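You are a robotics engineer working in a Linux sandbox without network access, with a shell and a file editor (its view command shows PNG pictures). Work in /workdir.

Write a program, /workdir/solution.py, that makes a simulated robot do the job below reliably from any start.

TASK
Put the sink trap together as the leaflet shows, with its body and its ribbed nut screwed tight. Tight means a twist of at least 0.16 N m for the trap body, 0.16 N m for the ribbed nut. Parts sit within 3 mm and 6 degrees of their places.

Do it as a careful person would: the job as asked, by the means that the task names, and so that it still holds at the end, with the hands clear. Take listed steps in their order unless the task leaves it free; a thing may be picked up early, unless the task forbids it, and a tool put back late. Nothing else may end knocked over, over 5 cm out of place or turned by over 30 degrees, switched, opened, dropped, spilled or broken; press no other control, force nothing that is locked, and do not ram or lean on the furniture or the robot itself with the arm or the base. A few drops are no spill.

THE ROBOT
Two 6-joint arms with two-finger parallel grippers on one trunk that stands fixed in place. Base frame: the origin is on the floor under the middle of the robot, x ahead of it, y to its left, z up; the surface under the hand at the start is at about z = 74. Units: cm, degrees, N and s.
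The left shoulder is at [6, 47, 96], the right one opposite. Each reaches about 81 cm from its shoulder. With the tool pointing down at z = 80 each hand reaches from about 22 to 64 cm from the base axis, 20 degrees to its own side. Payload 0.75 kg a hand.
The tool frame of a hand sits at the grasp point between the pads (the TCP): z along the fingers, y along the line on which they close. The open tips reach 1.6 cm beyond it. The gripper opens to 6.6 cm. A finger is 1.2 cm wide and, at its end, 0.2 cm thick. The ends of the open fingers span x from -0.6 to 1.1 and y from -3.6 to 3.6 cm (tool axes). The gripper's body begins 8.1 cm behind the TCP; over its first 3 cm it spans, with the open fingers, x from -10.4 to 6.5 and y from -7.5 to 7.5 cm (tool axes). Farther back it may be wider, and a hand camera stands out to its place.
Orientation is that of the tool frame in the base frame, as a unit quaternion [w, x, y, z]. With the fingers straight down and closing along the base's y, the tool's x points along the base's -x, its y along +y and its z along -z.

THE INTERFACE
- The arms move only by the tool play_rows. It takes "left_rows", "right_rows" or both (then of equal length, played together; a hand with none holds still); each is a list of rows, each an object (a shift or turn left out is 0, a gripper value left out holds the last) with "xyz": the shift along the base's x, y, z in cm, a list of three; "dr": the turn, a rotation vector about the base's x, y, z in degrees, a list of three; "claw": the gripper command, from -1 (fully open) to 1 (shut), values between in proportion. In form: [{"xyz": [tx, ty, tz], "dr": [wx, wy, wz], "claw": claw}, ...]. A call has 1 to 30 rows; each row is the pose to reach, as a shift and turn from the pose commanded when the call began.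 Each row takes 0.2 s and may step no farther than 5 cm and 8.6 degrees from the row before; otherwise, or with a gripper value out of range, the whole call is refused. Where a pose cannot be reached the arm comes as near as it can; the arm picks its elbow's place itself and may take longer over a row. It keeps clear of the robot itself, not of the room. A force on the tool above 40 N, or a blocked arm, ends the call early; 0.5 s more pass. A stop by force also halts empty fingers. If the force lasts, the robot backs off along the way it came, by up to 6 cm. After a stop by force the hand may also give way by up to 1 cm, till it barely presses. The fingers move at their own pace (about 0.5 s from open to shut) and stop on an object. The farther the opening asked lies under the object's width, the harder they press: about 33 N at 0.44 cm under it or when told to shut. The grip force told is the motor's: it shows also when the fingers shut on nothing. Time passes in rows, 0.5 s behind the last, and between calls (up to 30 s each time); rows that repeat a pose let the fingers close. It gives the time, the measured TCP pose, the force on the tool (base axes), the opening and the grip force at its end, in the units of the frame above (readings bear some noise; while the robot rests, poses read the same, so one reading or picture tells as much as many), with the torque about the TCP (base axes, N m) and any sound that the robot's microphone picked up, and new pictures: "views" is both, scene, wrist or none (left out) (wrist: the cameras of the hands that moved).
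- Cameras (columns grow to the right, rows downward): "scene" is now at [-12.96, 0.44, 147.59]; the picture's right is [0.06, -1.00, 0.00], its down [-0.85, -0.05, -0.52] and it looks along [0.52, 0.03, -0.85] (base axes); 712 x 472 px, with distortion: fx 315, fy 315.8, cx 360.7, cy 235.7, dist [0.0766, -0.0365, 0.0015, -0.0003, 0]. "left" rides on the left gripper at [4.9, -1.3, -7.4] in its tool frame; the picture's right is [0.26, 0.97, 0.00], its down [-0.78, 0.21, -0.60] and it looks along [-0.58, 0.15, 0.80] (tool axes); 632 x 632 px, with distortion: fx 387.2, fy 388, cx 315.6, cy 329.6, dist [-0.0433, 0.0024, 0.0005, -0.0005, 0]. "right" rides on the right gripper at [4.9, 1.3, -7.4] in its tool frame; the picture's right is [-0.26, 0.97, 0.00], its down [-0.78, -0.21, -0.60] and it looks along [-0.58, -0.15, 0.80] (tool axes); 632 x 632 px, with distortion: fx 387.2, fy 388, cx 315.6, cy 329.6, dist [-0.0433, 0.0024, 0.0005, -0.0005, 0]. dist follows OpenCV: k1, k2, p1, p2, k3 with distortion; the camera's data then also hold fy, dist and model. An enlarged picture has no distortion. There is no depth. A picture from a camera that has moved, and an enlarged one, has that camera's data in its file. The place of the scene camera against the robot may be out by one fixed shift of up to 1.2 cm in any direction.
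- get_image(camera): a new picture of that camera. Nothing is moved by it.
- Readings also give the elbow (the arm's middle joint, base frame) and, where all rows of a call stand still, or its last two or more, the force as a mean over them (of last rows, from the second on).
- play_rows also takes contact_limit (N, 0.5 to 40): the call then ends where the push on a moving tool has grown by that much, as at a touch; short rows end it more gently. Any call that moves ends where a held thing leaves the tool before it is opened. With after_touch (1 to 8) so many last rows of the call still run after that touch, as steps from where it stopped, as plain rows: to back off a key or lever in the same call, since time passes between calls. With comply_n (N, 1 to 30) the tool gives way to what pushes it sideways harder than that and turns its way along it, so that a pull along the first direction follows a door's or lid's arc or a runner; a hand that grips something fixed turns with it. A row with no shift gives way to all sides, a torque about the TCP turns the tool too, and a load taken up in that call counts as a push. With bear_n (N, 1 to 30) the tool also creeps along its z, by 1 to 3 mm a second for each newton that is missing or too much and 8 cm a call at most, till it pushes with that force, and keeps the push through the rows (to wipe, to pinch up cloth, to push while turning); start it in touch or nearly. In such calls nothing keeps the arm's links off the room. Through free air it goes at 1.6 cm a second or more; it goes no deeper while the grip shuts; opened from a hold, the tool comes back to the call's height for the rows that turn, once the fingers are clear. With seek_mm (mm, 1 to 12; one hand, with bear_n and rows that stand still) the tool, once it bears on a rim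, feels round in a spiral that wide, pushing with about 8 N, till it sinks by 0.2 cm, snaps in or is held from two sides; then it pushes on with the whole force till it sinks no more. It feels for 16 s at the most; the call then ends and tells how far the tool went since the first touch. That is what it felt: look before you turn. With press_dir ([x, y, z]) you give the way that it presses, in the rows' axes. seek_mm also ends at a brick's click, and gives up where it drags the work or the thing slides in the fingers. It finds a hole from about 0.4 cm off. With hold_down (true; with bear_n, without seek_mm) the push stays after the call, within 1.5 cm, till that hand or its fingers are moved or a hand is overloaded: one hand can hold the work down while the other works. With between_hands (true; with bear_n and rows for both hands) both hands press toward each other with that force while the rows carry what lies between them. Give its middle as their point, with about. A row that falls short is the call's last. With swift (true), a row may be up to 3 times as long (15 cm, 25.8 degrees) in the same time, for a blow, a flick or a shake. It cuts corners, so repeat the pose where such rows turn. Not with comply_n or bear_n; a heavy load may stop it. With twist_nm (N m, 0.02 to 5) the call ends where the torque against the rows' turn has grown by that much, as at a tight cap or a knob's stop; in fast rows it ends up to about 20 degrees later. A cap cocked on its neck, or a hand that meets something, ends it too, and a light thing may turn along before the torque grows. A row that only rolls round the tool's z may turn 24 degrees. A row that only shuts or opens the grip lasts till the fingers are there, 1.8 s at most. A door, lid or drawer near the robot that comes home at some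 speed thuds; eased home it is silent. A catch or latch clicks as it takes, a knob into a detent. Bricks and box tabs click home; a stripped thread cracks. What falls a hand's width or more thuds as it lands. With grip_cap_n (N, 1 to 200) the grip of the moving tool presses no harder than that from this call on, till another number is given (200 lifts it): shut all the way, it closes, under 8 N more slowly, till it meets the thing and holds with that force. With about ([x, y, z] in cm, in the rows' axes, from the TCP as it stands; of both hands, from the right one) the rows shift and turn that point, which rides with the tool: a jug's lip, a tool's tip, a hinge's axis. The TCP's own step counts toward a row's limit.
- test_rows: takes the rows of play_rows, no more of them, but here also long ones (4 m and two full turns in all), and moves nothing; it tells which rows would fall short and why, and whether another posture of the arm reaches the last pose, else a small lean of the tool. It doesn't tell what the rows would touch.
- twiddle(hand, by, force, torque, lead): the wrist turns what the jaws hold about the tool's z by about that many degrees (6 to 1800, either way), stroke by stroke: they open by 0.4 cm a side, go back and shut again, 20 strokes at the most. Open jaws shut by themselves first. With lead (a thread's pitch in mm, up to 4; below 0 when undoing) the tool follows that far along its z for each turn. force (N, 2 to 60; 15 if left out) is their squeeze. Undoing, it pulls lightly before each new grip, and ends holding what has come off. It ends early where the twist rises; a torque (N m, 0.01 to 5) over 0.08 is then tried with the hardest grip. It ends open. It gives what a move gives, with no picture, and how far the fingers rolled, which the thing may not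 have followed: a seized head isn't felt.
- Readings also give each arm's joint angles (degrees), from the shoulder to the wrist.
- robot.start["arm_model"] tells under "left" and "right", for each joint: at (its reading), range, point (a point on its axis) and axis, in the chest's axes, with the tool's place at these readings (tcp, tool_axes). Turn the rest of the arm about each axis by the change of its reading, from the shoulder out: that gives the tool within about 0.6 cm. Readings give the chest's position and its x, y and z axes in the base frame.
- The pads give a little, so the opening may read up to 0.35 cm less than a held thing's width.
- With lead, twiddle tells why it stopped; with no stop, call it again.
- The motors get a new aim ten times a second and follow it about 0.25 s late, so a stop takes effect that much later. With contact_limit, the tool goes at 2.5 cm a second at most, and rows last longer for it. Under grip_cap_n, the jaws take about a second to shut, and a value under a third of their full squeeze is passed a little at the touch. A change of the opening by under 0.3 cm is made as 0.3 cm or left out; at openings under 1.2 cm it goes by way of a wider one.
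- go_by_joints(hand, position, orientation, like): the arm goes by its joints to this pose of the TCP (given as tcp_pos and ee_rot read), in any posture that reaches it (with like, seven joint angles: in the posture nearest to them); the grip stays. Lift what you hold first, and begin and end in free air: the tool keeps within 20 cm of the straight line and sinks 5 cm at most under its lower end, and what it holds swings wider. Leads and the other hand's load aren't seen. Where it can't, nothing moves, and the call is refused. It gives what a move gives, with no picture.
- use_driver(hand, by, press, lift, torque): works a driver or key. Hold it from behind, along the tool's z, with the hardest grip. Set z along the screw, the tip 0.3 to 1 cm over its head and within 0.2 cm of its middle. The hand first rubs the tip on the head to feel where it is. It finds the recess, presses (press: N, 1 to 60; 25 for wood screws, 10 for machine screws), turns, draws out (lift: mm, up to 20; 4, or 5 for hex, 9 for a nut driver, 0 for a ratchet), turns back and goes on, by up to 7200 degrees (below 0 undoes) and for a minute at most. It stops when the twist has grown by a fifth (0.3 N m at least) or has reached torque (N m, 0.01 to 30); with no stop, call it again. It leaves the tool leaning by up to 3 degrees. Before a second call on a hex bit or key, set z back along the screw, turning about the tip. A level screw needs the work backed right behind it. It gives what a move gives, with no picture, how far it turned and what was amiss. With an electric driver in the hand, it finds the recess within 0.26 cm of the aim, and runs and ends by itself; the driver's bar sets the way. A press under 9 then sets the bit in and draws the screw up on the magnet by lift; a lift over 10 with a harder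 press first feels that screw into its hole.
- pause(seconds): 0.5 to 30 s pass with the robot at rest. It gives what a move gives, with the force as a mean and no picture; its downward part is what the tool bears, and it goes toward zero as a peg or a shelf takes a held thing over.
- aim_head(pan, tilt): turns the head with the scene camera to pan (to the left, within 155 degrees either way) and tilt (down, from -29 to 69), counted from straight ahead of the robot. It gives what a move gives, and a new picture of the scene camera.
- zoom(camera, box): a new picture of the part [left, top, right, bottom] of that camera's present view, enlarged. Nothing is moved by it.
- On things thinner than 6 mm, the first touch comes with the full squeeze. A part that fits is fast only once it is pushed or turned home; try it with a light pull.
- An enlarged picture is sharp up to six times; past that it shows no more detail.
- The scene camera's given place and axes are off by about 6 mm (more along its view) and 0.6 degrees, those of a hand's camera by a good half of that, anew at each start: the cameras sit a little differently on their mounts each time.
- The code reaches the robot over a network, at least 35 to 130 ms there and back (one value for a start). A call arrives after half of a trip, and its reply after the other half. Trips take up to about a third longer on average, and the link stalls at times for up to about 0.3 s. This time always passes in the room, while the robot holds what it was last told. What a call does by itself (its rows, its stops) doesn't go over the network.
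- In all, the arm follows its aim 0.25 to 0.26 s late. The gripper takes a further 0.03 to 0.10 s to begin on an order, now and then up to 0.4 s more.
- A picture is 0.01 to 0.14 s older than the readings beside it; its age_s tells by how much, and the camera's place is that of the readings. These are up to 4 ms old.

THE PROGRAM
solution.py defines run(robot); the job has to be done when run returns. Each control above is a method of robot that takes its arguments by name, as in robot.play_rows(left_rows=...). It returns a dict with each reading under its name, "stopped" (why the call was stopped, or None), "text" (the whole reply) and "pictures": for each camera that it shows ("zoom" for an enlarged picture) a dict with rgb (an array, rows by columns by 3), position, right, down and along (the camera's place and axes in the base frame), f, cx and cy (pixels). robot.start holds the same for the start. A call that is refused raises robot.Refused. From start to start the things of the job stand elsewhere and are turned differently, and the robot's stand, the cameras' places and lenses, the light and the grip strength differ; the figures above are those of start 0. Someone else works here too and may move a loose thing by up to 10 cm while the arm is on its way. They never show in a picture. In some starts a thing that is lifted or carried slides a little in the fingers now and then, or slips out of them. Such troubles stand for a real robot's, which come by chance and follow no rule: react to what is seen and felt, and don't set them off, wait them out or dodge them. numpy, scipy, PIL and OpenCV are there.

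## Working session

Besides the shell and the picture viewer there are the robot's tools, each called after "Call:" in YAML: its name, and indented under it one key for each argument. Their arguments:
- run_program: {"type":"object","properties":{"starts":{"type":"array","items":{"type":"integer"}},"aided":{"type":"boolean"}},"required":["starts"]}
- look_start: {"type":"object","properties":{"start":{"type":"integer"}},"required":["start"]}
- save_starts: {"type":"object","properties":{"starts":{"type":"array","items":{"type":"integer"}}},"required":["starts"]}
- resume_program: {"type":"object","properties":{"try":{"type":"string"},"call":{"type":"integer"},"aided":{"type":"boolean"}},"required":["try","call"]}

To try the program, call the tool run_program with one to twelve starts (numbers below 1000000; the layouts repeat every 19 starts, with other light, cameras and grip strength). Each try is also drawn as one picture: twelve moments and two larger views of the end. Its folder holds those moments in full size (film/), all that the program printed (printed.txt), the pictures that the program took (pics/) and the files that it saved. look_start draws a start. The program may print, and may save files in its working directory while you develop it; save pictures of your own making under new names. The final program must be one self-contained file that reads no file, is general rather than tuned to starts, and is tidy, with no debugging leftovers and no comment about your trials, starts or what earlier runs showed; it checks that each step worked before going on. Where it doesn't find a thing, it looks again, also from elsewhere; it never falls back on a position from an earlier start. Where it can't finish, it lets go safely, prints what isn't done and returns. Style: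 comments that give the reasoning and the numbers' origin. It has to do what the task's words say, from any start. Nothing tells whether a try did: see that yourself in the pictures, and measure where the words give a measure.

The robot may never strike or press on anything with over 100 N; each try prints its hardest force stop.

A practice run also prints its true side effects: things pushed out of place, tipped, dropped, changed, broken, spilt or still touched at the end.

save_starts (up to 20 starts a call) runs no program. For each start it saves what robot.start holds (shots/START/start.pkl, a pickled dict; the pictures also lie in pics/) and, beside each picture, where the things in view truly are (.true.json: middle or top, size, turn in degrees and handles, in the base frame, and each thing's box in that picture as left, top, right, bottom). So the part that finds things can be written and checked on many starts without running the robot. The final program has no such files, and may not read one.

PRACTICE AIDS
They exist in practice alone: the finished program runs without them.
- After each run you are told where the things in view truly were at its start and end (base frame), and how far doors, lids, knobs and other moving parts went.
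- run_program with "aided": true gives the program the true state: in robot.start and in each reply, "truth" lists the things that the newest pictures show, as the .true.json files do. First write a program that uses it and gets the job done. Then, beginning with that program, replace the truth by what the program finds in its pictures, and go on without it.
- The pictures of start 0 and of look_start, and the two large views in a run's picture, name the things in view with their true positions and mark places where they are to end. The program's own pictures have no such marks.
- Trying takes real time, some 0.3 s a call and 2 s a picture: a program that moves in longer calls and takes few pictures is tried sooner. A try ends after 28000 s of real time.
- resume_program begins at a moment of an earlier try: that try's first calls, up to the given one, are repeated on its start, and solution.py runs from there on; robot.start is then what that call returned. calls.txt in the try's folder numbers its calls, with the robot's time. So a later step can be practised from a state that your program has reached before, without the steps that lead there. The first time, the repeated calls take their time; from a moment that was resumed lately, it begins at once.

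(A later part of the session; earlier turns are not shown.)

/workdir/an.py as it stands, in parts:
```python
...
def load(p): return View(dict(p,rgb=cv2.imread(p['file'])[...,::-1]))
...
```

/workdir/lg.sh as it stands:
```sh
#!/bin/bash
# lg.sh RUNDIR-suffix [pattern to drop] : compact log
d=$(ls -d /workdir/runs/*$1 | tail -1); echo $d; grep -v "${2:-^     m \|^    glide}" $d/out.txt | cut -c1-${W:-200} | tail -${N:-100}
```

```bash
cd /workdir; N=200 W=200 ./lg.sh 040_start26 | tail -n +20; N=200 W=200 ./lg.sh 040_start21 | grep -v "search\|inspect" | tail -n +15 | head -60
```

```text
   aim 144 [ 0.04 -0.23  7.95] lean 7.6 seal[26.0, -3.2] t8 z82.2 bowl[26.1, -3.1] t0 z74.8
  inspect 155 seal True True [-0.05  0.11  4.23] lean 3.5 seal[26.2, -3.1] t14 z78.8 bowl[26.3, -3.1] t0 z74.8
== fit the body  t 264.8 n 156 (call 156)
  pick body left cost 12.0 slant -90 q [-19.  39.  84.  17.  60. 159.] -> [-34.  52.  60.  -8.  80.  58.] [46.61  9.54 77.75] body[51.2, 38.6] t90 z73.7
  held 178 3.9 lean 90.0 body[51.2, 38.6] t90 z75.5
== fit the body  t 329.7 n 190 (call 190)
  pick body left cost 4.6 slant 55 q [-24.  38.  97. -51.  42. -77.] -> [-50.  51.  59. -53.  89. 114.] [26.18 -2.93 80.31] body[45.4, 13.4] t90 z73.7
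  held 210 3.84 lean 90.4 body[45.4, 13.2] t90 z75.5
   aim 217 [ 0.1  -0.01  8.71] lean 0.2 body[26.7, -4.6] t0 z83.5 bowl[26.3, -3.1] t0 z74.8
   aim 223 [-0.05 -0.02  5.72] lean 0.5 body[26.6, -4.5] t0 z80.5 bowl[26.2, -3.1] t0 z74.8
  inspect 229 body True True [-0.   -0.01  5.53] lean 0.2 body[26.6, -4.5] t0 z80.3 bowl[26.2, -3.1] t0 z74.8
== screw the body tight  t 397.6 n 230 (call 230)
  inspect 244 body True True [-0.04 -0.    5.5 ] lean 0.1 body[26.6, -4.5] t0 z80.3 bowl[26.2, -3.1] t0 z74.8
  stroke 259 1 0.00 -150:0.05/5 -150:-0.02/27 -90:0.08/26 -30:0.05/21 30:0.02/20 90:0.04/20 150:0.02/20 150:0.03/7 150:-0.02/2
  inspect 262 body True True [ 0.02 -0.02  5.25] lean 0.3 body[27.6, -3.5] t0 z80.1 bowl[26.2, -3.1] t0 z74.8
  stroke 279 1 0.00 -150:-0.01/5 -150:0.00/24 -90:0.00/25 -30:0.03/23 30:0.04/24 90:0.09/19 150:0.04/20 150:0.00/6 150:-0.02/5
  inspect 282 body True True [ 0.01 -0.    5.01] lean 0.1 body[27.2, -2.1] t0 z79.8 bowl[26.2, -3.2] t0 z74.8
  stroke 299 1 0.00 -150:0.00/11 -150:-0.02/27 -90:0.04/22 -30:0.02/22 30:0.00/20 89:0.07/25 150:0.10/26 150:0.03/5 150:0.02/4
  inspect 302 body True True [-0.01  0.01  4.75] lean 0.0 body[25.7, -2.0] t0 z79.6 bowl[26.1, -3.4] t0 z74.8
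  stroke 332 1 0.25 -150:0.02/6 -150:-0.02/26 -90:0.04/25 -30:0.06/24 30:0.06/22 83:0.00/5 83:0.06/1 83:-0.02/7 83:0.02/22 83:0.12/22 84:0.16/20 85:0.15/22 86:0.22/22 87:0.16/21 88:0.25/23 89:0.23/21 
  inspect 335 body True True [-0.01 -0.01  4.57] lean 0.1 body[25.1, -4.9] t0 z79.4 bowl[25.9, -3.8] t0 z74.8
  stroke 362 1 0.19 -150:0.00/5 -150:0.03/26 -148:0.01/3 -148:0.02/4 -148:0.00/4 -148:0.00/24 -148:0.03/22 -147:0.06/21 -146:0.01/19 -145:0.10/18 -144:0.14/23 -143:0.16/24 -142:0.17/23 -141:0.16/23 -1
  inspect 365 body True True [ 0.02 -0.02  4.58] lean 0.3 body[24.8, -5.1] t0 z79.4 bowl[25.9, -4.1] t0 z74.8
  stroke 390 1 0.21 -150:-0.01/5 -150:-0.07/24 -139:-0.04/5 -140:0.00/3 -140:-0.01/4 -140:-0.02/23 -139:0.13/25 -138:0.17/24 -138:0.18/24 -137:0.13/25 -136:0.15/26 -134:0.23/23 -134:0.15/23 -133:0.16/
  inspect 393 body True True [ 0.01 -0.02  4.58] lean 0.4 body[24.5, -5.1] t0 z79.4 bowl[25.7, -4.4] t0 z74.8
  stroke 418 1 0.22 -150:0.03/4 -150:0.00/24 -148:-0.03/3 -148:0.03/5 -148:0.02/5 -148:0.04/22 -148:0.10/24 -147:0.09/25 -146:0.11/25 -145:0.17/23 -144:0.14/22 -143:0.16/22 -142:0.23/23 -141:0.15/22 -
  inspect 421 body True True [ 0.02 -0.01  4.58] lean 0.4 body[24.3, -5.2] t0 z79.4 bowl[25.7, -4.8] t0 z74.8
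  stroke 446 1 0.21 -150:-0.04/8 -150:-0.05/29 -133:-0.05/2 -134:0.01/3 -134:0.03/4 -134:-0.01/26 -133:0.01/20 -132:0.02/24 -131:0.01/16 -130:0.08/21 -129:0.14/20 -128:0.16/18 -128:0.20/19 -126:0.22/2
  TROUBLE 447 the body doesn't get tight
== screw the body tight (again)  t 774.4 n 454 (call 454)
  inspect 466 body True True [-0.02 -0.01  4.6 ] lean 0.3 body[24.2, -5.3] t0 z79.4 bowl[25.7, -5.3] t0 z74.8
  inspect 476 body True True [ 0.   -0.    4.57] lean 0.3 body[24.2, -5.3] t0 z79.4 bowl[25.7, -5.3] t0 z74.8
  stroke 501 1 0.23 -150:0.01/8 -150:-0.06/26 -134:-0.03/5 -135:0.00/5 -135:0.02/5 -135:0.01/24 -134:0.10/24 -134:0.19/22 -133:0.15/22 -132:0.17/22 -131:0.17/20 -130:0.22/21 -129:0.21/20 -128:0.17/23 
  inspect 504 body True True [-0.01 -0.04  4.56] lean 0.4 body[24.2, -5.0] t0 z79.4 bowl[25.5, -5.6] t0 z74.8
  stroke 528 1 0.20 -150:-0.01/10 -150:-0.03/24 -147:-0.04/4 -147:0.02/3 -147:0.01/2 -147:0.01/24 -147:0.10/22 -146:0.12/24 -145:0.13/24 -144:0.19/23 -143:0.20/21 -142:0.19/22 -141:0.20/23 -140:0.19/2
  inspect 531 body True True [-0.01 -0.03  4.56] lean 0.4 body[24.2, -5.0] t0 z79.4 bowl[25.4, -5.8] t0 z74.8
  stroke 556 1 0.22 -150:0.00/11 -150:0.02/24 -141:-0.03/4 -141:0.02/3 -141:0.00/4 -141:0.02/24 -140:0.07/22 -140:0.13/22 -139:0.15/21 -138:0.15/20 -137:0.18/22 -136:0.19/22 -135:0.15/22 -134:0.19/18 
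  inspect 559 body True True [-0.01 -0.03  4.57] lean 0.4 body[24.3, -5.2] t0 z79.4 bowl[25.3, -6.3] t0 z74.8
  stroke 584 1 0.21 -150:-0.03/10 -150:-0.01/26 -134:-0.10/3 -135:0.04/4 -135:0.03/5 -135:-0.01/25 -134:0.08/24 -134:0.14/22 -133:0.12/23 -132:0.19/20 -131:0.17/20 -130:0.19/19 -129:0.16/20 -128:0.22/
  inspect 587 body True True [-0.01 -0.02  4.56] lean 0.4 body[24.7, -5.2] t0 z79.4 bowl[25.2, -6.5] t0 z74.8
  stroke 613 1 0.21 -150:0.01/6 -150:0.02/26 -139:0.01/3 -139:0.02/3 -139:0.03/3 -139:0.01/23 -138:0.07/25 -138:0.07/25 -137:0.12/21 -136:0.15/24 -135:0.15/23 -134:0.21/19 -133:0.16/20 -132:0.21/20 -1
  inspect 616 body True True [-0.   -0.03  4.57] lean 0.4 body[25.0, -5.4] t0 z79.4 bowl[25.1, -6.8] t0 z74.8
  stroke 641 1 0.21 -150:0.00/7 -150:0.01/23 -148:-0.02/3 -148:0.01/3 -148:0.04/4 -148:0.02/24 -147:0.09/26 -146:0.12/22 -146:0.11/23 -145:0.15/23 -144:0.11/20 -143:0.15/21 -142:0.22/20 -141:0.19/19 -
  inspect 644 body True True [-0.01 -0.02  4.57] lean 0.5 body[25.2, -5.7] t0 z79.4 bowl[25.0, -7.1] t0 z74.8
  stroke 669 1 0.17 -150:-0.01/11 -150:-0.01/25 -146:-0.04/6 -146:0.01/3 -146:0.02/3 -146:-0.02/22 -146:0.11/20 -145:0.11/22 -144:0.17/20 -143:0.16/19 -141:0.11/23 -140:0.08/18 -139:0.11/21 -138:0.08/
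  inspect 672 body True True [ 0.   -0.02  4.57] lean 0.5 body[25.3, -6.1] t0 z79.4 bowl[24.9, -7.4] t0 z74.8
  stroke 697 1 0.19 -150:-0.08/10 -150:0.05/29 -148:0.00/1 -148:0.04/4 -148:0.02/3 -148:0.03/24 -147:0.08/24 -146:0.05/23 -145:0.09/21 -145:0.16/22 -144:0.14/21 -143:0.20/18 -142:0.14/21 -141:0.18/21 
  TROUBLE 698 the body doesn't get tight
== stand the bowl (again)  t 1131.8 n 705 (call 705)
== screw the body tight  t 1153.0 n 714 (call 714)
  inspect 724 body True True [0.02 0.   4.58] lean 0.3 body[25.6, -6.5] t0 z79.4 bowl[24.9, -7.7] t0 z74.8
  stroke 749 1 0.22 -150:-0.02/8 -150:-0.04/25 -135:-0.08/1 -135:0.07/5 -135:0.04/2 -135:0.01/22 -135:0.12/20 -134:0.13/22 -134:0.15/22 -132:0.21/22 -131:0.17/21 -131:0.14/20 -129:0.23/19 -128:0.16/19
  inspect 752 body True True [ 0.02 -0.01  4.61] lean 0.5 body[25.9, -7.0] t0 z79.4 bowl[24.8, -8.0] t0 z74.8
  stroke 777 1 0.20 -150:0.00/8 -150:0.03/30 -145:0.01/2 -146:0.04/2 -146:0.00/2 -146:-0.01/23 -145:0.06/22 -144:0.16/23 -143:0.13/21 -143:0.16/22 -142:0.18/20 -141:0.15/21 -140:0.16/22 -139:0.11/20 -
  inspect 780 body True True [ 0.02 -0.01  4.59] lean 0.5 body[26.0, -7.5] t0 z79.4 bowl[24.8, -8.2] t0 z74.8
  stroke 804 1 0.22 -150:-0.01/6 -150:0.03/27 -148:-0.07/2 -148:0.00/3 -148:0.02/3 -148:0.01/21 -148:0.10/21 -147:0.16/22 -146:0.17/22 -145:0.20/23 -145:0.18/23 -143:0.21/22 -142:0.16/22 -142:0.16/21 
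  inspect 807 body True True [ 0.02 -0.01  4.6 ] lean 0.5 body[26.0, -7.9] t0 z79.4 bowl[24.7, -8.4] t0 z74.8
  stroke 832 1 0.17 -150:0.02/7 -150:-0.04/23 -136:-0.04/3 -136:0.07/3 -136:0.07/3 -136:0.01/23 -136:0.00/26 -134:0.06/24 -134:0.11/22 -133:0.11/22 -132:0.12/21 -131:0.16/22 -130:0.14/20 -129:0.17/18 
  inspect 835 body True True [ 0.03 -0.01  4.6 ] lean 0.5 body[26.0, -8.8] t0 z79.4 bowl[24.6, -8.7] t0 z74.8
  stroke 860 1 0.20 -150:0.02/8 -150:-0.06/24 -134:-0.06/2 -135:0.01/3 -135:0.01/2 -135:-0.01/21 -134:0.10/22 -134:0.15/22 -133:0.16/22 -132:0.19/24 -131:0.14/24 -130:0.21/22 -129:0.18/19 -128:0.16/21
  inspect 863 body True True [ 0.02 -0.01  4.58] lean 0.3 body[25.8, -9.6] t0 z79.4 bowl[24.5, -9.0] t0 z74.8
  stroke 888 1 0.21 -150:0.00/11 -150:0.03/27 -125:0.01/3 -125:0.00/3 -125:0.05/2 -125:-0.01/20 -124:0.12/22 -124:0.18/22 -123:0.16/22 -122:0.18/19 -121:0.17/22 -120:0.21/19 -119:0.17/20 -118:0.20/20 
  inspect 891 body True True [ 0.02 -0.01  4.58] lean 0.3 body[25.3, -10.7] t0 z79.4 bowl[24.5, -9.5] t0 z74.8
  stroke 916 1 0.23 -150:-0.01/10 -150:0.03/28 -147:-0.02/0 -147:0.04/2 -147:0.00/2 -147:-0.01/22 -147:0.13/21 -146:0.15/22 -145:0.13/22 -144:0.17/18 -143:0.24/21 -142:0.23/20 -141:0.18/23 -140:0.18/2
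  inspect 919 body True True [ 0.02 -0.02  4.58] lean 0.3 body[24.9, -11.1] t0 z79.4 bowl[24.4, -9.8] t0 z74.8
  stroke 944 1 0.20 -150:0.02/8 -150:0.03/26 -134:-0.06/1 -134:0.04/3 -134:0.01/3 -134:-0.01/22 -134:0.05/23 -133:0.06/23 -132:0.08/22 -130:0.09/22 -130:0.11/21 -129:0.13/21 -128:0.13/20 -127:0.21/21 
  TROUBLE 945 the body doesn't get tight
== screw the body tight (again)  t 1461.7 n 952 (call 952)
  inspect 964 body True True [-0.07  0.01  4.59] lean 0.7 body[24.3, -11.5] t0 z79.4 bowl[24.4, -10.1] t0 z74.8
  pick washer right cost 4.6 slant 30 q [  48.   45.   82.   10.   81. -161.] -> [  34.   52.   71.   13.   85. -158.] [ 39.14 -17.27  74.8 ] wash[29.4, -13.6] t0 z75.6
  held 980 0.27 lean 3.5 wash[29.7, -13.4] t3 z83.9
== screw the body tight  t 1555.8 n 992 (call 992)
  inspect 1004 body True True [ 0.01 -0.    4.58] lean 0.4 body[24.3, -11.5] t0 z79.4 bowl[24.4, -10.1] t0 z74.8
  stroke 1029 1 0.23 -150:0.06/8 -150:0.01/27 -137:-0.09/1 -137:0.07/1 -137:-0.05/4 -137:0.01/18 -137:0.13/21 -136:0.14/20 -135:0.16/20 -134:0.17/20 -133:0.13/21 -132:0.17/22 -131:0.12/19 -130:0.17/18
  inspect 1032 body True True [ 0.02 -0.02  4.6 ] lean 0.4 body[23.8, -11.7] t0 z79.4 bowl[24.4, -10.4] t0 z74.8
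  stroke 1057 1 0.26 -150:-0.01/6 -150:0.02/27 -139:-0.16/2 -139:0.09/2 -139:-0.02/4 -139:0.03/22 -138:0.15/24 -138:0.24/23 -137:0.26/22 -136:0.20/23 -135:0.18/23 -134:0.23/23 -133:0.15/23 -132:0.25/2
  inspect 1060 body True True [ 0.02 -0.03  4.6 ] lean 0.5 body[23.4, -11.7] t0 z79.4 bowl[24.3, -10.6] t0 z74.8
== fit the pipe  t 1661.8 n 1064 (call 1064)
  pick pipe right cost 0.2 slant 25 q [65. 42. 79. -0. 34.  1.] -> [ 63.   2. 121.   3.  32.  -6.] [ 24.18 -10.43  85.26] pipe[31.0, 6.1] t0 z74.8
  held 1086 3.09 lean 1.8 pipe[31.2, 5.9] t2 z76.5
   aim 1090 [-0.2   0.09  9.8 ] lean 0.4 pipe[24.2, -10.7] t1 z89.2 body[23.4, -11.7] t0 z79.4
   aim 1097 [-0.05 -0.02  8.19] lean 0.1 pipe[24.4, -10.7] t0 z87.6 body[23.4, -11.7] t0 z79.4
  inspect 1108 pipe True True [-0.01  0.02  5.77] lean 0.3 pipe[24.4, -10.7] t0 z85.2 body[23.4, -11.7] t0 z79.4
== fit the washer  t 1739.9 n 1109 (call 1109)
  pick washer right cost 1.9 slant -0 q [40. 37. 96. -2. 48.  7.] -> [61. 12. 94. -0. 74.  6.] [ 24.21 -10.44  94.46] wash[39.3, -17.4] t0 z74.8
  held 1127 0.27 lean 0.8 wash[39.5, -17.3] t0 z76.8
   aim 1131 [ 0.02  0.05 10.26] lean 2.0 wash[24.3, -10.5] t1 z95.4 pipe[24.4, -10.7] t0 z85.2
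   aim 1134 [ 0.    0.15 10.66] lean 8.8 wash[24.1, -10.5] t8 z95.4 pipe[24.4, -10.7] t0 z85.2
  inspect 1145 washer True False [0.02 0.   8.  ] lean 14.2 wash[24.3, -10.7] t14 z92.7 pipe[24.4, -10.7] t0 z85.2
  TROUBLE 1145 the washer isn't in its place
== fit the washer (again)  t 1810.3 n 1152 (call 1152)
  inspect 1163 washer True False [-0.06  0.02  8.14] lean 1.0 wash[24.3, -10.7] t14 z92.7 pipe[24.4, -10.7] t0 z85.2
  inspect 1165 pipe True True [0.   0.04 5.8 ] lean 0.1 pipe[24.4, -10.7] t0 z85.2 body[23.4, -11.7] t0 z79.4
  pick washer right cost 0.2 slant 10 q [ 61.   6. 104.  -0.  59.  -4.] -> [ 61.   6. 103.  -1.  62.   5.] [ 24.27 -10.49  94.46] wash[24.3, -10.7] t14 z92.7
  TROUBLE 1181 the washer isn't seen in the fingers
== fit the washer (again)  t 1902.3 n 1197 (call 1197)
  search 1202 **washer
  inspect 1207 washer True True [-0.    0.01  2.12] lean 2.9 wash[24.3, -10.9] t0 z87.4 pipe[36.9, 1.9] t90 z74.2
  pick nut right cost 1.1 slant 25 q [   7.   24.  127.   16.   51. -161.] -> [ 64.   4. 122.   1.  29.  -2.] [ 23.94 -10.12  87.2 ] nut[30.2, -39.2] t0 z74.8
  held 1224 4.86 lean 0.9 nut[30.4, -39.0] t0 z76.9
  TROUBLE 1229 the nut isn't seen over the pipe
== fit the nut (again)  t 2014.3 n 1247 (call 1247)
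  inspect 1259 washer True True [-0.01  0.    2.05] lean 2.7 wash[24.3, -10.9] t0 z87.4 pipe[36.9, 1.9] t90 z74.2
  pick nut right cost 0.9 slant 25 q [ 47.  49.  73.  -9.  82. 161.] -> [ 62.   4. 122.   7.  29. -14.] [ 24.03 -10.18  87.22] nut[38.4, -16.9] t0 z74.8
  held 1276 4.83 lean 0.4 nut[38.5, -16.7] t0 z76.9
  TROUBLE 1281 the nut isn't seen over the pipe
== fit the nut (again)  t 2137.7 n 1299 (call 1299)
  inspect 1311 washer True True [-0.01  0.01  2.02] lean 3.3 wash[24.3, -10.9] t0 z87.4 pipe[36.9, 1.9] t90 z74.2
  pick nut right cost 0.8 slant 25 q [ 49.  48.  75. -13.  79. 153.] -> [ 64.   4. 122.   1.  29.  -3.] [ 24.06 -10.23  87.25] nut[38.4, -16.7] t0 z74.8
  held 1329 4.89 lean 0.5 nut[38.5, -16.6] t0 z76.7
  TROUBLE 1334 the nut isn't seen over the pipe
== fit the nut (again)  t 2257.2 n 1352 (call 1352)
  inspect 1364 washer True True [ 0.02 -0.03  2.07] lean 0.9 wash[24.3, -10.9] t0 z87.4 pipe[36.9, 1.9] t90 z74.2
  pick nut right cost 0.9 slant 25 q [ 48.  49.  72.  -9.  82. 161.] -> [ 62.   4. 122.   5.  29.  -9.] [ 24.17 -10.44  87.24] nut[38.3, -16.6] t0 z74.8
  held 1382 4.83 lean 0.4 nut[38.4, -16.5] t0 z76.9
  TROUBLE 1387 the nut isn't seen over the pipe
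== fit the nut (again)  t 2379.0 n 1405 (call 1405)
  inspect 1417 washer True False [-0.03 -0.14  1.85] lean 1.7 wash[24.3, -10.9] t0 z87.4 pipe[36.9, 1.9] t90 z74.2
  inspect 1419 pipe True False [-0.15 -0.56  6.83] lean 5.3 pipe[36.9, 1.9] t90 z74.2 body[23.4, -11.7] t0 z79.4
  pick bowl left cost 12.3 slant 65 q [-56.  56.  79. -89.  55. 128.] -> [-45.  55.  80. -68.  77. 134.] [26.2   0.51 74.8 ] bowl[24.4, -10.6] t0 z74.8
  TROUBLE 1426 the bowl isn't where it was
== stand the bowl (again)  t 2446.0 n 1431 (call 1431)
  search 1437 bowl[ 24.79 -10.65] l2
  TROUBLE 1437 there is no way to move the bowl
== stand the bowl (again)  t 2476.6 n 1440 (call 1440)
  TROUBLE 1444 there is no way to move the bowl
== stand the bowl (again)  t 2494.9 n 1447 (call 1447)
  TROUBLE 1451 there is no way to move the bowl
== stand the bowl (again)  t 2513.2 n 1454 (call 1454)
  TROUBLE 1458 there is no way to move the bowl
  pick seal left cost 0.4 slant 10 q [-51.  37.  94.   1.  39.  -3.] -> [-60.  46.  63.  -1.  60.   4.] [31.83 -4.18 81.08] seal[34.5, 6.5] t0 z75.6
  held 137 0.3 lean 3.8 seal[34.5, 6.7] t4 z77.4
   aim 141 [-0.24 -0.1   8.79] lean 0.2 seal[31.3, -4.4] t0 z83.5 bowl[31.5, -4.6] t0 z74.8
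   aim 144 [-0.03 -0.19  7.59] lean 8.0 seal[31.3, -4.6] t8 z81.8 bowl[31.5, -4.6] t0 z74.8
== fit the body  t 249.8 n 157 (call 157)
  pick body left cost 4.8 slant 55 q [-15.  37.  97. -54.  29. -93.] -> [-46.  53.  57. -56.  82. 108.] [31.91 -4.21 80.27] body[56.4, 21.6] t90 z73.7
  held 179 3.86 lean 90.9 body[56.3, 21.4] t91 z75.4
   aim 186 [-0.17  0.06  8.32] lean 1.0 body[32.2, -5.6] t0 z83.1 bowl[31.5, -4.6] t0 z74.8
   aim 191 [-0.31  0.09  5.73] lean 1.3 body[32.1, -5.5] t0 z80.5 bowl[31.5, -4.6] t0 z74.8
== screw the body tight  t 321.4 n 197 (call 197)
  stroke 227 1 0.00 -150:-0.03/12 -150:-0.10/24 -90:-0.01/28 -30:-0.04/24 30:0.04/20 90:0.01/20 150:0.05/21 150:-0.03/4 150:-0.02/2
  stroke 247 1 0.00 -150:-0.02/8 -150:-0.05/26 -90:0.02/20 -30:0.05/22 30:0.06/20 90:0.03/24 150:0.07/21 150:0.00/3 150:0.05/3
  stroke 267 1 0.00 -150:-0.01/7 -150:-0.09/23 -90:0.01/23 -30:-0.01/23 30:0.03/22 90:0.02/22 150:0.06/21 150:-0.06/2 150:0.00/2
  stroke 300 1 0.17 -150:-0.08/6 -150:-0.06/27 -90:0.09/18 -30:0.02/21 30:0.01/21 83:-0.08/3 82:0.00/1 82:-0.01/2 82:-0.10/24 83:0.08/23 84:0.11/23 85:0.09/24 86:0.11/23 86:0.08/25 87:0.14/22 88:0.16/
  stroke 329 1 0.18 -150:-0.01/7 -150:-0.08/25 -148:0.04/4 -148:-0.03/2 -148:0.00/3 -148:-0.12/25 -147:0.04/24 -146:0.09/24 -146:0.11/23 -145:0.09/22 -144:0.11/23 -143:0.14/23 -142:0.18/22 -141:0.18/2
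  stroke 357 1 0.19 -150:-0.06/10 -150:-0.05/23 -136:-0.06/5 -136:0.01/2 -136:0.03/2 -136:-0.10/28 -136:-0.02/21 -135:-0.01/15 -134:0.04/17 -133:0.10/19 -132:0.10/24 -131:0.10/20 -130:0.19/18 -129:0.1
  stroke 385 1 0.14 -150:0.00/6 -150:-0.09/24 -136:-0.01/3 -136:-0.02/2 -136:0.02/1 -136:-0.07/26 -136:-0.07/25 -135:-0.03/24 -134:0.06/16 -133:0.05/17 -132:0.14/16 -131:0.09/22 -130:0.13/22 -129:0.09
  stroke 413 1 0.21 -150:-0.01/5 -150:-0.07/28 -146:-0.01/2 -146:0.03/4 -146:0.01/2 -146:-0.10/25 -146:0.03/22 -145:0.07/21 -144:0.01/24 -143:0.13/19 -142:0.15/19 -141:0.17/15 -140:0.16/18 -139:0.10/2
  TROUBLE 414 the body doesn't get tight
== screw the body tight (again)  t 682.4 n 421 (call 421)
  stroke 469 1 0.15 -150:-0.05/9 -150:-0.12/27 -137:-0.09/2 -137:0.00/2 -137:0.02/2 -137:-0.09/26 -137:-0.04/24 -136:0.00/22 -135:0.08/18 -134:0.01/20 -133:0.03/18 -132:0.07/16 -131:0.11/17 -130:0.16/
  stroke 497 1 0.18 -150:-0.01/7 -150:-0.09/28 -132:-0.10/4 -133:-0.01/3 -133:0.02/3 -133:-0.07/25 -132:0.06/20 -131:0.02/21 -130:0.11/18 -130:0.17/19 -129:0.15/25 -128:0.16/18 -127:0.16/20 -126:0.19/
  stroke 524 1 0.24 -150:-0.04/8 -150:-0.13/26 -120:-0.06/5 -121:-0.04/2 -121:-0.02/2 -121:-0.14/26 -120:0.07/25 -120:0.09/26 -119:0.18/17 -118:0.13/24 -117:0.25/18 -116:0.24/18 -115:0.22/19 -114:0.17
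  stroke 552 1 0.18 -150:-0.06/7 -150:-0.12/28 -146:-0.03/1 -146:0.00/3 -146:0.01/2 -146:-0.10/25 -146:-0.01/23 -144:-0.02/22 -144:0.16/18 -143:0.17/18 -142:0.17/21 -141:0.18/18 -140:0.08/24 -139:0.18
  stroke 580 1 0.18 -150:-0.03/8 -150:-0.09/31 -136:-0.02/4 -136:-0.01/3 -136:0.01/2 -136:-0.08/24 -136:-0.05/23 -135:-0.02/23 -134:0.08/21 -133:0.18/18 -132:0.11/19 -131:0.13/20 -131:0.13/16 -130:0.1
  stroke 607 1 0.17 -150:-0.02/7 -150:-0.14/28 -147:-0.10/1 -147:0.00/2 -147:0.00/2 -147:-0.09/24 -146:0.06/22 -146:0.11/22 -145:0.05/21 -144:0.12/20 -143:0.15/16 -141:0.02/19 -141:0.11/18 -140:0.08/2
  stroke 635 1 0.18 -150:-0.04/6 -150:-0.04/19 -134:-0.08/3 -134:0.00/2 -134:0.01/2 -134:-0.10/25 -134:0.00/24 -133:0.08/23 -132:0.07/23 -131:0.19/21 -130:0.06/23 -129:0.16/22 -128:0.17/15 -127:0.12/2
  stroke 663 1 0.17 -150:-0.02/5 -150:-0.08/25 -138:-0.05/3 -138:-0.01/1 -138:-0.01/2 -138:-0.10/27 -138:0.04/26 -137:0.09/26 -136:0.13/19 -135:0.08/22 -134:0.16/18 -133:0.17/19 -132:0.13/23 -131:0.16
  TROUBLE 664 the body doesn't get tight
== stand the bowl (again)  t 1026.2 n 671 (call 671)
== screw the body tight  t 1046.0 n 680 (call 680)
  stroke 716 1 0.14 -150:-0.07/10 -150:-0.05/25 -134:-0.09/4 -134:-0.05/2 -134:-0.05/3 -134:-0.09/25 -133:-0.04/24 -132:0.03/26 -131:0.08/20 -130:0.10/23 -130:0.09/24 -128:0.13/22 -128:0.14/24 -126:0.
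  stroke 743 1 0.17 -150:-0.01/6 -150:-0.06/28 -127:-0.10/2 -127:0.01/2 -127:-0.03/3 -127:-0.09/23 -127:-0.02/21 -126:0.11/21 -125:-0.02/25 -124:0.03/22 -123:0.16/16 -122:0.17/20 -121:0.13/16 -120:0.1
  stroke 771 1 0.19 -150:-0.02/7 -150:-0.10/27 -137:-0.09/2 -137:0.02/2 -137:-0.03/3 -137:-0.11/24 -137:0.04/23 -136:0.07/22 -135:0.05/25 -134:0.19/17 -133:0.19/17 -132:0.13/25 -131:0.18/17 -130:0.09/
  stroke 799 1 0.17 -150:-0.04/8 -150:-0.09/28 -146:-0.09/3 -146:0.00/3 -146:0.01/3 -146:-0.11/26 -146:-0.02/24 -145:0.02/23 -144:0.18/17 -143:0.17/18 -142:0.09/23 -141:0.16/18 -140:0.10/26 -139:0.15/
  stroke 826 1 0.16 -150:0.02/5 -150:-0.11/28 -129:-0.03/3 -129:-0.03/3 -129:-0.02/3 -129:-0.06/24 -128:0.03/23 -128:0.14/16 -127:0.13/20 -126:0.10/23 -125:0.11/24 -124:0.16/20 -123:0.08/22 -122:0.16/
  stroke 853 1 0.16 -150:0.00/6 -150:-0.11/28 -124:-0.06/2 -124:-0.01/3 -124:-0.03/1 -124:-0.11/26 -124:0.05/26 -123:0.02/24 -122:0.18/19 -121:0.15/24 -120:0.09/26 -119:0.09/22 -118:0.06/21 -117:0.09/
  stroke 881 1 0.17 -150:-0.09/14 -150:-0.09/27 -134:-0.03/4 -135:-0.03/3 -135:-0.01/2 -135:-0.15/26 -134:-0.03/24 -133:0.06/24 -132:0.06/22 -132:0.18/17 -130:0.16/21 -130:0.11/24 -129:0.17/20 -128:0.
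  stroke 909 1 0.16 -150:-0.08/11 -150:-0.09/28 -137:-0.06/3 -137:0.04/2 -137:-0.02/2 -137:-0.08/23 -137:0.02/21 -136:0.00/20 -135:0.06/15 -134:0.01/15 -132:0.00/23 -132:0.05/22 -131:0.11/23 -130:0.13
  TROUBLE 910 the body doesn't get tight
== screw the body tight (again)  t 1341.8 n 917 (call 917)
  pick stopper right cost 2.7 slant 25 q [  40.   43.   82.   18.   74. -143.] -> [52. 44. 81.  5. 31. -9.] [41.56 -0.65 74.8 ] stop[35.1, -15.0] t0 z74.8
  held 947 1.64 lean 0.3 stop[35.2, -15.0] t0 z85.8
== screw the body tight  t 1450.4 n 963 (call 963)
  stroke 1000 1 0.18 -150:-0.05/7 -150:-0.05/27 -136:-0.10/3 -137:0.00/1 -137:0.01/2 -137:-0.11/24 -136:0.01/24 -136:0.03/25 -134:0.07/25 -134:0.16/21 -133:0.15/24 -132:0.09/20 -131:0.21/20 -130:0.09/
  stroke 1028 1 0.20 -149:-0.05/6 -149:-0.11/24 -135:-0.11/4 -135:0.01/3 -135:0.00/3 -135:-0.04/20 -134:0.00/22 -134:0.11/22 -133:0.09/25 -132:0.16/17 -131:0.11/24 -130:0.12/17 -129:0.20/18 -128:0.03/
  stroke 1056 1 0.10 -150:-0.04/6 -150:-0.01/21 -144:-0.06/1 -145:0.04/2 -144:-0.02/1 -144:-0.03/18 -144:0.03/19 -143:0.00/20 -142:0.03/25 -141:0.07/15 -140:-0.01/22 -139:-0.07/21 -138:0.08/19 -137:0.
  stroke 1084 1 0.15 -150:-0.02/7 -150:-0.05/22 -132:-0.12/2 -132:-0.01/2 -132:-0.05/3 -132:-0.13/23 -131:-0.03/23 -130:0.03/20 -130:0.11/16 -128:0.01/20 -128:0.07/22 -127:0.09/24 -126:0.13/22 -125:0.
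  stroke 1112 1 0.17 -150:-0.03/8 -150:-0.14/26 -133:-0.07/3 -133:0.01/2 -133:-0.06/2 -133:-0.09/21 -132:0.03/17 -131:-0.02/21 -130:0.09/19 -130:0.13/22 -129:0.15/25 -128:0.09/24 -127:0.15/21 -126:0.1
  stroke 1140 1 0.14 -150:-0.06/14 -150:-0.14/29 -133:-0.06/3 -133:0.00/2 -133:-0.05/2 -133:-0.14/23 -132:0.05/19 -132:0.05/24 -131:0.13/20 -130:0.08/23 -129:0.14/23 -128:0.07/23 -127:0.10/21 -126:0.1
  stroke 1168 1 0.21 -150:0.03/5 -149:-0.16/29 -134:-0.10/4 -134:-0.04/2 -134:0.00/2 -134:-0.13/26 -134:0.00/21 -133:0.03/15 -132:0.10/21 -131:0.05/24 -131:0.17/21 -130:0.06/23 -128:0.12/23 -128:0.19/
  stroke 1196 1 0.16 -150:-0.05/6 -149:-0.16/26 -132:-0.06/2 -132:0.03/3 -132:-0.04/2 -132:-0.11/23 -131:-0.02/18 -130:0.02/17 -130:0.06/21 -129:0.10/24 -128:0.13/23 -127:0.06/23 -126:0.10/23 -125:0.1
  TROUBLE 1197 the body doesn't get tight
== stand the bowl (again)  t 1754.1 n 1204 (call 1204)
  pick bowl right cost 8.8 slant 45 q [ 75.  35. 107. -55.  59. 136.] -> [ 77.  53.  70. -50.  68. 115.] [32.2   0.95 74.8 ] bowl[29.9, -13.8] t0 z74.8
  !! 1217 play_rows stopped in row 11 (right hand): the force on the tool passed its limit at 54 N (the readings are from after the stop); the commanded pose is now the measured one
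  TROUBLE 1218 the right arm was stopped (stopped in row 11 (right hand): the force on the tool passed its limit at 54 N (the readings are from after the stop); the commanded pose is now the measured 
== stand the bowl (again)  t 1791.2 n 1223 (call 1223)
  pick bowl right cost 8.7 slant 45 q [ 75.  36. 107. -55.  59. 136.] -> [  46.   53.   70.   50.   68. -115.] [32.2   0.95 74.8 ] bowl[29.9, -13.8] t0 z74.8
  !! 1233 play_rows stopped in row 11 (right hand): the force on the tool passed its limit at 52 N (the readings are from after the stop); the commanded pose is now the measured one
```

```bash
cd /workdir; ls runs/040_start20 | grep -v "^m0\|^state" ; cat runs/040_start20/printed.txt | tail -20; python3 -c "
import pickle
L=pickle.load(open('runs/040_start20/log.pkl','rb'))
print(len(L))
import pprint
pprint.pprint(L[308][2],width=200,compact=True)
"
```

```text
calls.txt
film
film.png
log.pkl
out.txt
pics
printed.txt
solution.py
To fit the washer: the washer isn't in its place.
To fit the washer: the washer isn't to be found.
To fit the washer: the washer isn't to be found.
To fit the washer: the washer isn't to be found.
To fit the washer: the washer isn't to be found.
To fit the washer: the washer isn't to be found.
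left: ['fit the washer'] twists [0.26, 0.0] calls 652 t 1195.9 real 1115
653
{'2.62 times; it has an f, cx and cy of its own': '',
 'pictures': {'zoom': {'age_s': 0.042,
                       'along': array([-0.0249, -0.9625, -0.2703]),
                       'cx': 291.9,
                       'cy': 220.8,
                       'down': array([ 0.1407, -0.271 ,  0.9522]),
                       'f': 1012.6,
                       'position': array([40.37, 28.57, 86.52]),
                       'right': array([ 0.9897,  0.0143, -0.1421])}},
 'stopped': None,
 'truth': [{'centre': [39.9, -3.1, 78.6], 'foot_top_z': [75.2, 82.0], 'name': 'dirt basket', 'size': [4.2, 4.2, 6.8], 'tilt': 0, 'yaw': 89.0},
           {'centre': [39.8, -3.1, 79.2], 'foot_top_z': [79.0, 79.4], 'name': 'trap seal', 'size': [5.8, 5.8, 0.4], 'tilt': 0, 'yaw': -120.0},
           {'centre': [51.0, 40.2, 79.0], 'foot_top_z': [74.8, 83.3], 'name': 'inlet pipe', 'size': [3.2, 3.2, 8.5], 'tilt': 0, 'yaw': 58.0},
           {'centre': [29.5, -13.5, 75.9], 'foot_top_z': [75.6, 76.2], 'name': 'pipe washer', 'size': [3.9, 3.9, 0.6], 'tilt': 0, 'yaw': -90.0},
           {'centre': [52.3, -27.9, 76.8], 'foot_top_z': [74.8, 78.8], 'name': 'waste socket', 'size': [5.6, 5.6, 4.0], 'tilt': 0, 'yaw': -42.0},
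           {'centre': [30.1, 0.6, 75.7], 'foot_top_z': [74.8, 76.6], 'name': 'waste grid', 'size': [6.0, 6.0, 1.8], 'tilt': 0, 'yaw': -37.0},
           {'centre': [30.3, -20.6, 76.4], 'foot_top_z': [74.8, 78.1], 'name': 'waste stopper', 'size': [3.4, 3.4, 3.3], 'tilt': 0, 'yaw': 95.0},
           {'centre': [40.9, -2.3, 83.4], 'foot_top_z': [79.4, 87.4], 'name': 'trap body', 'size': [8.8, 5.9, 8.0], 'tilt': 0, 'yaw': 37.0},
           {'centre': [28.4, -29.5, 75.9], 'foot_top_z': [74.8, 77.0], 'name': 'ribbed nut', 'size': [5.0, 5.0, 2.2], 'tilt': 0, 'yaw': 14.0},
           {'centre': [39.8, -3.2, 77.6], 'foot_top_z': [74.8, 80.4], 'name': 'trap bowl', 'size': [5.8, 5.8, 5.6], 'tilt': 0, 'yaw': -113.0},
           {'centre': [38.0, 1.5, 74.8], 'foot_top_z': [74.0, 75.6], 'name': 'prep board', 'size': [86.0, 32.0, 1.6], 'tilt': 0, 'yaw': -90.0},
           {'centre': [68.3, 0.1, 87.3], 'foot_top_z': [74.0, 100.5], 'name': 'leaflet', 'size': [42.0, 19.3, 26.5], 'tilt': 0, 'yaw': -98.0}]}
```

```bash
cd /workdir; grep "stroke" runs/040_start19/out.txt | tail -3; grep "stroke" runs/040_start20/out.txt | tail -1;  grep "stroke" runs/040_start26/out.txt | sed -n 4,7p;  grep "stroke" runs/040_start21/out.txt | sed -n 4,7p
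```

```text
  stroke 296 1 0.20 -150:0.03/7 -150:0.05/29 -91:0.08/19 -31:0.12/23 30:0.08/18 84:-0.08/6 83:0.03/7 83:0.01/6 83:0.04/25 84:0.06/18 85:0.15/22 86:0.14/19 87:0.12/19 88:0.11/18 88:0.20/15 90:0.17/16 91:0.20/17 92:0.15/16 93:0.13/17 94:0.14/15 94:-0.02/5 94:-0.01/4
  stroke 326 1 0.19 -150:0.00/7 -150:0.07/22 -135:-0.03/5 -136:-0.07/5 -136:-0.04/4 -136:0.07/24 -135:0.14/25 -134:0.09/22 -133:0.16/21 -132:0.14/20 -131:0.18/21 -130:0.11/18 -129:0.12/18 -128:0.20/19 -127:0.12/15 -126:0.13/16 -125:0.18/17 -125:-0.03/4 -125:0.03/1
  stroke 354 1 0.26 -150:0.01/5 -150:0.08/28 -135:-0.05/4 -135:0.00/5 -135:-0.01/6 -135:0.11/25 -135:0.16/25 -134:0.19/22 -133:0.17/18 -132:0.21/20 -131:0.12/17 -130:0.20/24 -129:0.20/23 -128:0.27/21 -127:0.24/19 -126:0.18/20 -125:0.18/19 -125:-0.03/4 -125:0.02/2
  stroke 305 1 0.26 -150:-0.03/14 -150:0.01/26 -90:0.06/21 -30:0.06/24 30:0.08/30 84:-0.15/11 83:0.02/14 83:0.00/7 83:0.01/24 84:0.12/23 84:0.17/22 85:0.17/18 86:0.21/18 87:0.26/18 88:0.26/19 89:0.18/18 90:0.20/25 91:0.21/23 92:0.16/28 94:0.17/18 94:0.01/10 94:-0.01/1
  stroke 332 1 0.25 -150:0.02/6 -150:-0.02/26 -90:0.04/25 -30:0.06/24 30:0.06/22 83:0.00/5 83:0.06/1 83:-0.02/7 83:0.02/22 83:0.12/22 84:0.16/20 85:0.15/22 86:0.22/22 87:0.16/21 88:0.25/23 89:0.23/21 90:0.25/21 91:0.24/20 92:0.14/20 93:0.16/23 93:-0.01/4 93:0.01/4
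  stroke 362 1 0.19 -150:0.00/5 -150:0.03/26 -148:0.01/3 -148:0.02/4 -148:0.00/4 -148:0.00/24 -148:0.03/22 -147:0.06/21 -146:0.01/19 -145:0.10/18 -144:0.14/23 -143:0.16/24 -142:0.17/23 -141:0.16/23 -140:0.16/23 -139:0.20/23 -138:0.18/24 -138:-0.03/4 -139:0.00/3
  stroke 390 1 0.21 -150:-0.01/5 -150:-0.07/24 -139:-0.04/5 -140:0.00/3 -140:-0.01/4 -140:-0.02/23 -139:0.13/25 -138:0.17/24 -138:0.18/24 -137:0.13/25 -136:0.15/26 -134:0.23/23 -134:0.15/23 -133:0.16/23 -132:0.17/23 -131:0.18/24 -130:0.18/22 -129:0.02/3 -129:-0.02/3
  stroke 418 1 0.22 -150:0.03/4 -150:0.00/24 -148:-0.03/3 -148:0.03/5 -148:0.02/5 -148:0.04/22 -148:0.10/24 -147:0.09/25 -146:0.11/25 -145:0.17/23 -144:0.14/22 -143:0.16/22 -142:0.23/23 -141:0.15/22 -140:0.20/24 -139:0.20/21 -138:0.15/17 -138:0.05/5 -138:-0.07/4
  stroke 300 1 0.17 -150:-0.08/6 -150:-0.06/27 -90:0.09/18 -30:0.02/21 30:0.01/21 83:-0.08/3 82:0.00/1 82:-0.01/2 82:-0.10/24 83:0.08/23 84:0.11/23 85:0.09/24 86:0.11/23 86:0.08/25 87:0.14/22 88:0.16/22 89:0.18/20 90:0.16/24 92:0.14/22 92:0.16/19 93:0.04/1 93:0.01/4
  stroke 329 1 0.18 -150:-0.01/7 -150:-0.08/25 -148:0.04/4 -148:-0.03/2 -148:0.00/3 -148:-0.12/25 -147:0.04/24 -146:0.09/24 -146:0.11/23 -145:0.09/22 -144:0.11/23 -143:0.14/23 -142:0.18/22 -141:0.18/21 -140:0.18/22 -139:0.08/22 -138:0.10/24 -138:-0.09/1 -138:-0.01/1
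  stroke 357 1 0.19 -150:-0.06/10 -150:-0.05/23 -136:-0.06/5 -136:0.01/2 -136:0.03/2 -136:-0.10/28 -136:-0.02/21 -135:-0.01/15 -134:0.04/17 -133:0.10/19 -132:0.10/24 -131:0.10/20 -130:0.19/18 -129:0.14/21 -128:0.19/21 -127:0.16/20 -126:0.11/26 -126:0.02/1 -126:-0.07/2
  stroke 385 1 0.14 -150:0.00/6 -150:-0.09/24 -136:-0.01/3 -136:-0.02/2 -136:0.02/1 -136:-0.07/26 -136:-0.07/25 -135:-0.03/24 -134:0.06/16 -133:0.05/17 -132:0.14/16 -131:0.09/22 -130:0.13/22 -129:0.09/25 -128:0.10/16 -127:0.06/24 -126:0.13/21 -126:0.03/2 -126:-0.06/2
```

```bash
cd /workdir; cat > t15.py <<'E'
import pickle,sys,numpy as np
from scipy.spatial.transform import Rotation
np.set_printoptions(precision=2,suppress=True,linewidth=200)
def show(run,a,b):
    L=pickle.load(open(f'runs/{run}/log.pkl','rb'))
    for i in range(a,b):
        n,kw,c=L[i]
        side='left' if 'left_rows' in kw or kw.get('hand')=='left' else 'right'
        if side+'_torque' not in c: continue
        w,x,y,z=c[side+'_ee_rot']; R=Rotation.from_quat([x,y,z,w]).as_matrix()
        T=np.array(c[side+'_torque'])
        print(i,n[:4],side[0],'roll %.1f'%c[side+'_joint angles'][6],'T',T,'about tool %.3f'%(-T@R[:,2]),'F',np.array(c[side+'_force']),c.get(side+'_mean force'),'z',c[side+'_tcp_pos'],c[side+'_gripper_width'],c[side+'_grasp_force'])
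if __name__=='__main__': show(sys.argv[1],int(sys.argv[2]),int(sys.argv[3]))
E
python3 t15.py 040_start21 277 301; python3 t15.py 040_start19 273 297
```

```text
277 play r roll -149.7 T [-0.22  0.16 -0.02] about tool 0.005 F [0.2 0.8 3.1] None z [31.81, -4.56, 87.47] 6.14 0.0
278 play r roll -149.7 T [-0.17  0.18 -0.04] about tool -0.017 F [-1.7 -3.1  3. ] [-1.18, -2.53, 2.36] z [31.78, -4.59, 87.29] 6.14 0.1
279 play r roll -149.7 T [-0.07  0.29 -0.08] about tool -0.056 F [-1.3 -0.9  5.4] [-0.79, -1.62, 4.92] z [31.79, -4.58, 87.28] 3.9 32.9
280 play r roll -149.6 T [ 0.    0.17 -0.06] about tool -0.049 F [ 6.5  9.5 24.6] None z [31.82, -4.7, 87.25] 3.89 32.8
281 play r roll -90.3 T [ 0.52 -0.24  0.09] about tool 0.038 F [-3.3 -7.  16.7] None z [31.83, -4.73, 87.2] 3.89 32.7
282 play r roll -30.3 T [0.05 0.07 0.02] about tool 0.021 F [ 1.5  1.2 20.6] None z [31.85, -4.74, 87.13] 3.89 32.7
283 play r roll 30.0 T [0.   0.04 0.01] about tool 0.013 F [-2.6 -5.5 20.6] None z [31.85, -4.72, 87.08] 3.89 32.7
284 play r roll 82.7 T [ 0.21 -0.11 -0.08] about tool -0.102 F [ 0.4 -2.6 -0.6] None z [31.73, -4.71, 86.87] 3.85 31.3
285 go_b r roll 82.4 T [0.02 0.07 0.  ] about tool 0.004 F [ 0.7  0.5 -1.2] None z [31.75, -4.72, 86.87] 3.85 31.5
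286 go_b r roll 82.4 T [ 0.02  0.04 -0.01] about tool -0.008 F [-0.4  0.1 -1.5] None z [31.75, -4.72, 86.87] 3.85 31.3
287 play r roll 82.4 T [ 0.13  0.3  -0.1 ] about tool -0.086 F [ 4.5  7.4 22. ] None z [31.77, -4.76, 86.88] 3.85 31.9
288 play r roll 82.8 T [0.2  0.22 0.08] about tool 0.083 F [ 4.   6.1 21.7] [4.0, 6.11, 22.2] z [31.78, -4.77, 86.9] 3.85 31.4
289 play r roll 83.7 T [0.18 0.17 0.11] about tool 0.110 F [ 4.4  7.5 21.5] [4.8, 7.35, 21.87] z [31.77, -4.79, 86.9] 3.85 31.1
290 play r roll 84.6 T [0.19 0.21 0.09] about tool 0.093 F [ 5.9  6.9 22.6] [5.11, 7.66, 21.88] z [31.76, -4.8, 86.9] 3.85 31.9
291 play r roll 85.6 T [0.2  0.23 0.11] about tool 0.114 F [ 4.1  7.4 21.4] [5.29, 7.66, 22.12] z [31.76, -4.81, 86.9] 3.85 31.6
292 play r roll 86.5 T [0.09 0.25 0.08] about tool 0.093 F [ 5.3 10.7 22.4] [6.16, 10.14, 22.11] z [31.75, -4.83, 86.91] 3.85 31.1
293 play r roll 87.4 T [0.3  0.21 0.14] about tool 0.135 F [ 2.8  5.  20.9] [3.81, 5.21, 21.51] z [31.74, -4.84, 86.91] 3.85 30.7
294 play r roll 88.4 T [0.26 0.18 0.16] about tool 0.156 F [ 3.8  3.3 21.7] [3.53, 5.14, 21.79] z [31.74, -4.85, 86.91] 3.85 31.5
295 play r roll 89.4 T [0.43 0.09 0.18] about tool 0.158 F [ 0.5 -0.8 19.9] [0.7, -0.53, 19.64] z [31.74, -4.85, 86.91] 3.85 31.4
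296 play r roll 90.4 T [0.22 0.21 0.16] about tool 0.161 F [ 5.6  7.8 22. ] [5.1, 7.12, 21.92] z [31.73, -4.87, 86.9] 3.85 31.2
297 play r roll 91.5 T [0.29 0.19 0.14] about tool 0.135 F [ 4.2  4.9 21.3] [4.63, 6.33, 22.03] z [31.72, -4.88, 86.9] 3.85 31.7
298 play r roll 92.5 T [0.44 0.09 0.16] about tool 0.136 F [ 0.8 -1.8 19.1] [0.81, -0.91, 19.7] z [31.72, -4.88, 86.9] 3.85 31.2
299 go_b r roll 92.7 T [0.1  0.06 0.04] about tool 0.038 F [ 0.3  0.2 -0.8] None z [31.7, -4.86, 86.88] 3.85 31.5
300 play r roll 92.7 T [ 0.21 -0.04  0.01] about tool -0.007 F [-1.6 -2.5 -2.1] [-1.71, -3.11, -2.34] z [31.72, -4.85, 86.91] 6.15 0.1
273 play r roll -150.2 T [-0.25  0.09  0.04] about tool 0.020 F [0.7 1.7 4.4] [1.05, 1.96, 4.26] z [25.32, -2.87, 88.19] 6.1 0.0
274 play r roll -150.2 T [-0.29  0.09  0.07] about tool 0.047 F [ 0.  -0.7  2.8] [-0.29, -0.53, 3.27] z [25.33, -2.87, 87.97] 6.1 0.1
275 play r roll -150.1 T [-0.27  0.28  0.03] about tool -0.001 F [0.  0.4 7.1] [0.18, -0.88, 5.48] z [25.29, -2.85, 87.94] 3.89 33.0
276 play r roll -150.3 T [-0.34  0.05  0.05] about tool 0.027 F [ 3.7  9.8 26.8] None z [25.32, -2.9, 87.89] 3.89 32.7
277 play r roll -90.6 T [ 0.31 -0.27  0.08] about tool 0.113 F [-1.2 -3.2 18.6] None z [25.29, -2.92, 87.84] 3.89 32.6
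278 play r roll -30.9 T [-0.21 -0.05  0.12] about tool 0.110 F [ 2.   5.3 22.1] None z [25.28, -2.97, 87.77] 3.89 33.0
279 play r roll 29.5 T [ 0.27 -0.18  0.08] about tool 0.105 F [-2.3 -4.1 17.8] None z [25.27, -2.99, 87.72] 3.89 32.8
280 play r roll 83.7 T [-0.31 -0.03 -0.08] about tool -0.097 F [2.6 3.4 3.6] None z [25.17, -2.95, 87.71] 3.89 32.9
281 go_b r roll 83.4 T [ 0.26 -0.15  0.03] about tool 0.054 F [-2.8 -5.7 -3.2] None z [25.17, -2.96, 87.72] 3.89 33.0
282 go_b r roll 83.4 T [ 0.23 -0.16  0.01] about tool 0.033 F [-2.1 -4.2 -3.8] None z [25.15, -2.97, 87.74] 3.89 33.2
283 play r roll 83.4 T [-0.21  0.02  0.04] about tool 0.026 F [ 6.5 11.  21.7] None z [25.07, -3.07, 87.64] 3.9 33.6
284 play r roll 84.3 T [ 0.25 -0.17  0.06] about tool 0.083 F [ 2.4  2.1 17.7] [3.12, 5.2, 18.66] z [25.09, -3.11, 87.62] 3.89 32.9
285 play r roll 84.9 T [-0.14 -0.02  0.15] about tool 0.142 F [ 3.7  6.2 20.3] [4.82, 9.9, 20.28] z [25.1, -3.15, 87.58] 3.9 32.7
286 play r roll 86.2 T [-0.13  0.05  0.14] about tool 0.129 F [ 3.   4.  18.4] [0.8, 0.23, 16.32] z [25.11, -3.2, 87.57] 3.89 32.7
287 play r roll 87.1 T [-0.08 -0.01  0.12] about tool 0.115 F [ 2.1  2.9 18.2] [2.28, 3.04, 18.67] z [25.12, -3.22, 87.54] 3.89 33.6
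288 play r roll 87.8 T [ 0.12 -0.05  0.11] about tool 0.119 F [ 1.4  1.4 17.8] [1.83, 1.94, 17.6] z [25.13, -3.23, 87.54] 3.89 32.7
289 play r roll 88.5 T [ 0.29 -0.47  0.2 ] about tool 0.241 F [ 1.  -0.3 14.7] [-0.17, -0.69, 15.25] z [25.14, -3.26, 87.54] 3.89 33.2
290 play r roll 89.5 T [ 0.24 -0.18  0.17] about tool 0.193 F [ 0.6 -1.8 15.8] [0.17, -2.33, 16.15] z [25.13, -3.26, 87.54] 3.89 33.0
291 play r roll 90.6 T [ 0.28 -0.19  0.2 ] about tool 0.226 F [ 0.2 -2.2 16.9] [-0.62, -2.16, 16.58] z [25.12, -3.27, 87.53] 3.89 32.5
292 play r roll 91.7 T [ 0.32 -0.22  0.15] about tool 0.180 F [-0.4 -2.  15.6] [0.03, -2.08, 16.57] z [25.12, -3.27, 87.53] 3.89 32.6
293 play r roll 92.7 T [ 0.36 -0.21  0.13] about tool 0.162 F [-0.6 -2.1 17.2] [-0.06, -2.6, 16.38] z [25.12, -3.3, 87.51] 3.89 33.1
294 play r roll 93.7 T [ 0.43 -0.23  0.14] about tool 0.177 F [-1.7 -3.8 14.9] [-1.5, -4.04, 15.1] z [25.11, -3.31, 87.51] 3.89 32.4
295 go_b r roll 93.9 T [ 0.23 -0.21 -0.02] about tool 0.004 F [-2.2 -3.4 -2.3] None z [25.11, -3.32, 87.55] 3.89 32.9
296 play r roll 93.9 T [ 0.2  -0.14 -0.01] about tool 0.009 F [-1.4 -3.4 -2.2] [-2.32, -3.65, -2.06] z [25.08, -3.29, 87.61] 6.1 0.1
```

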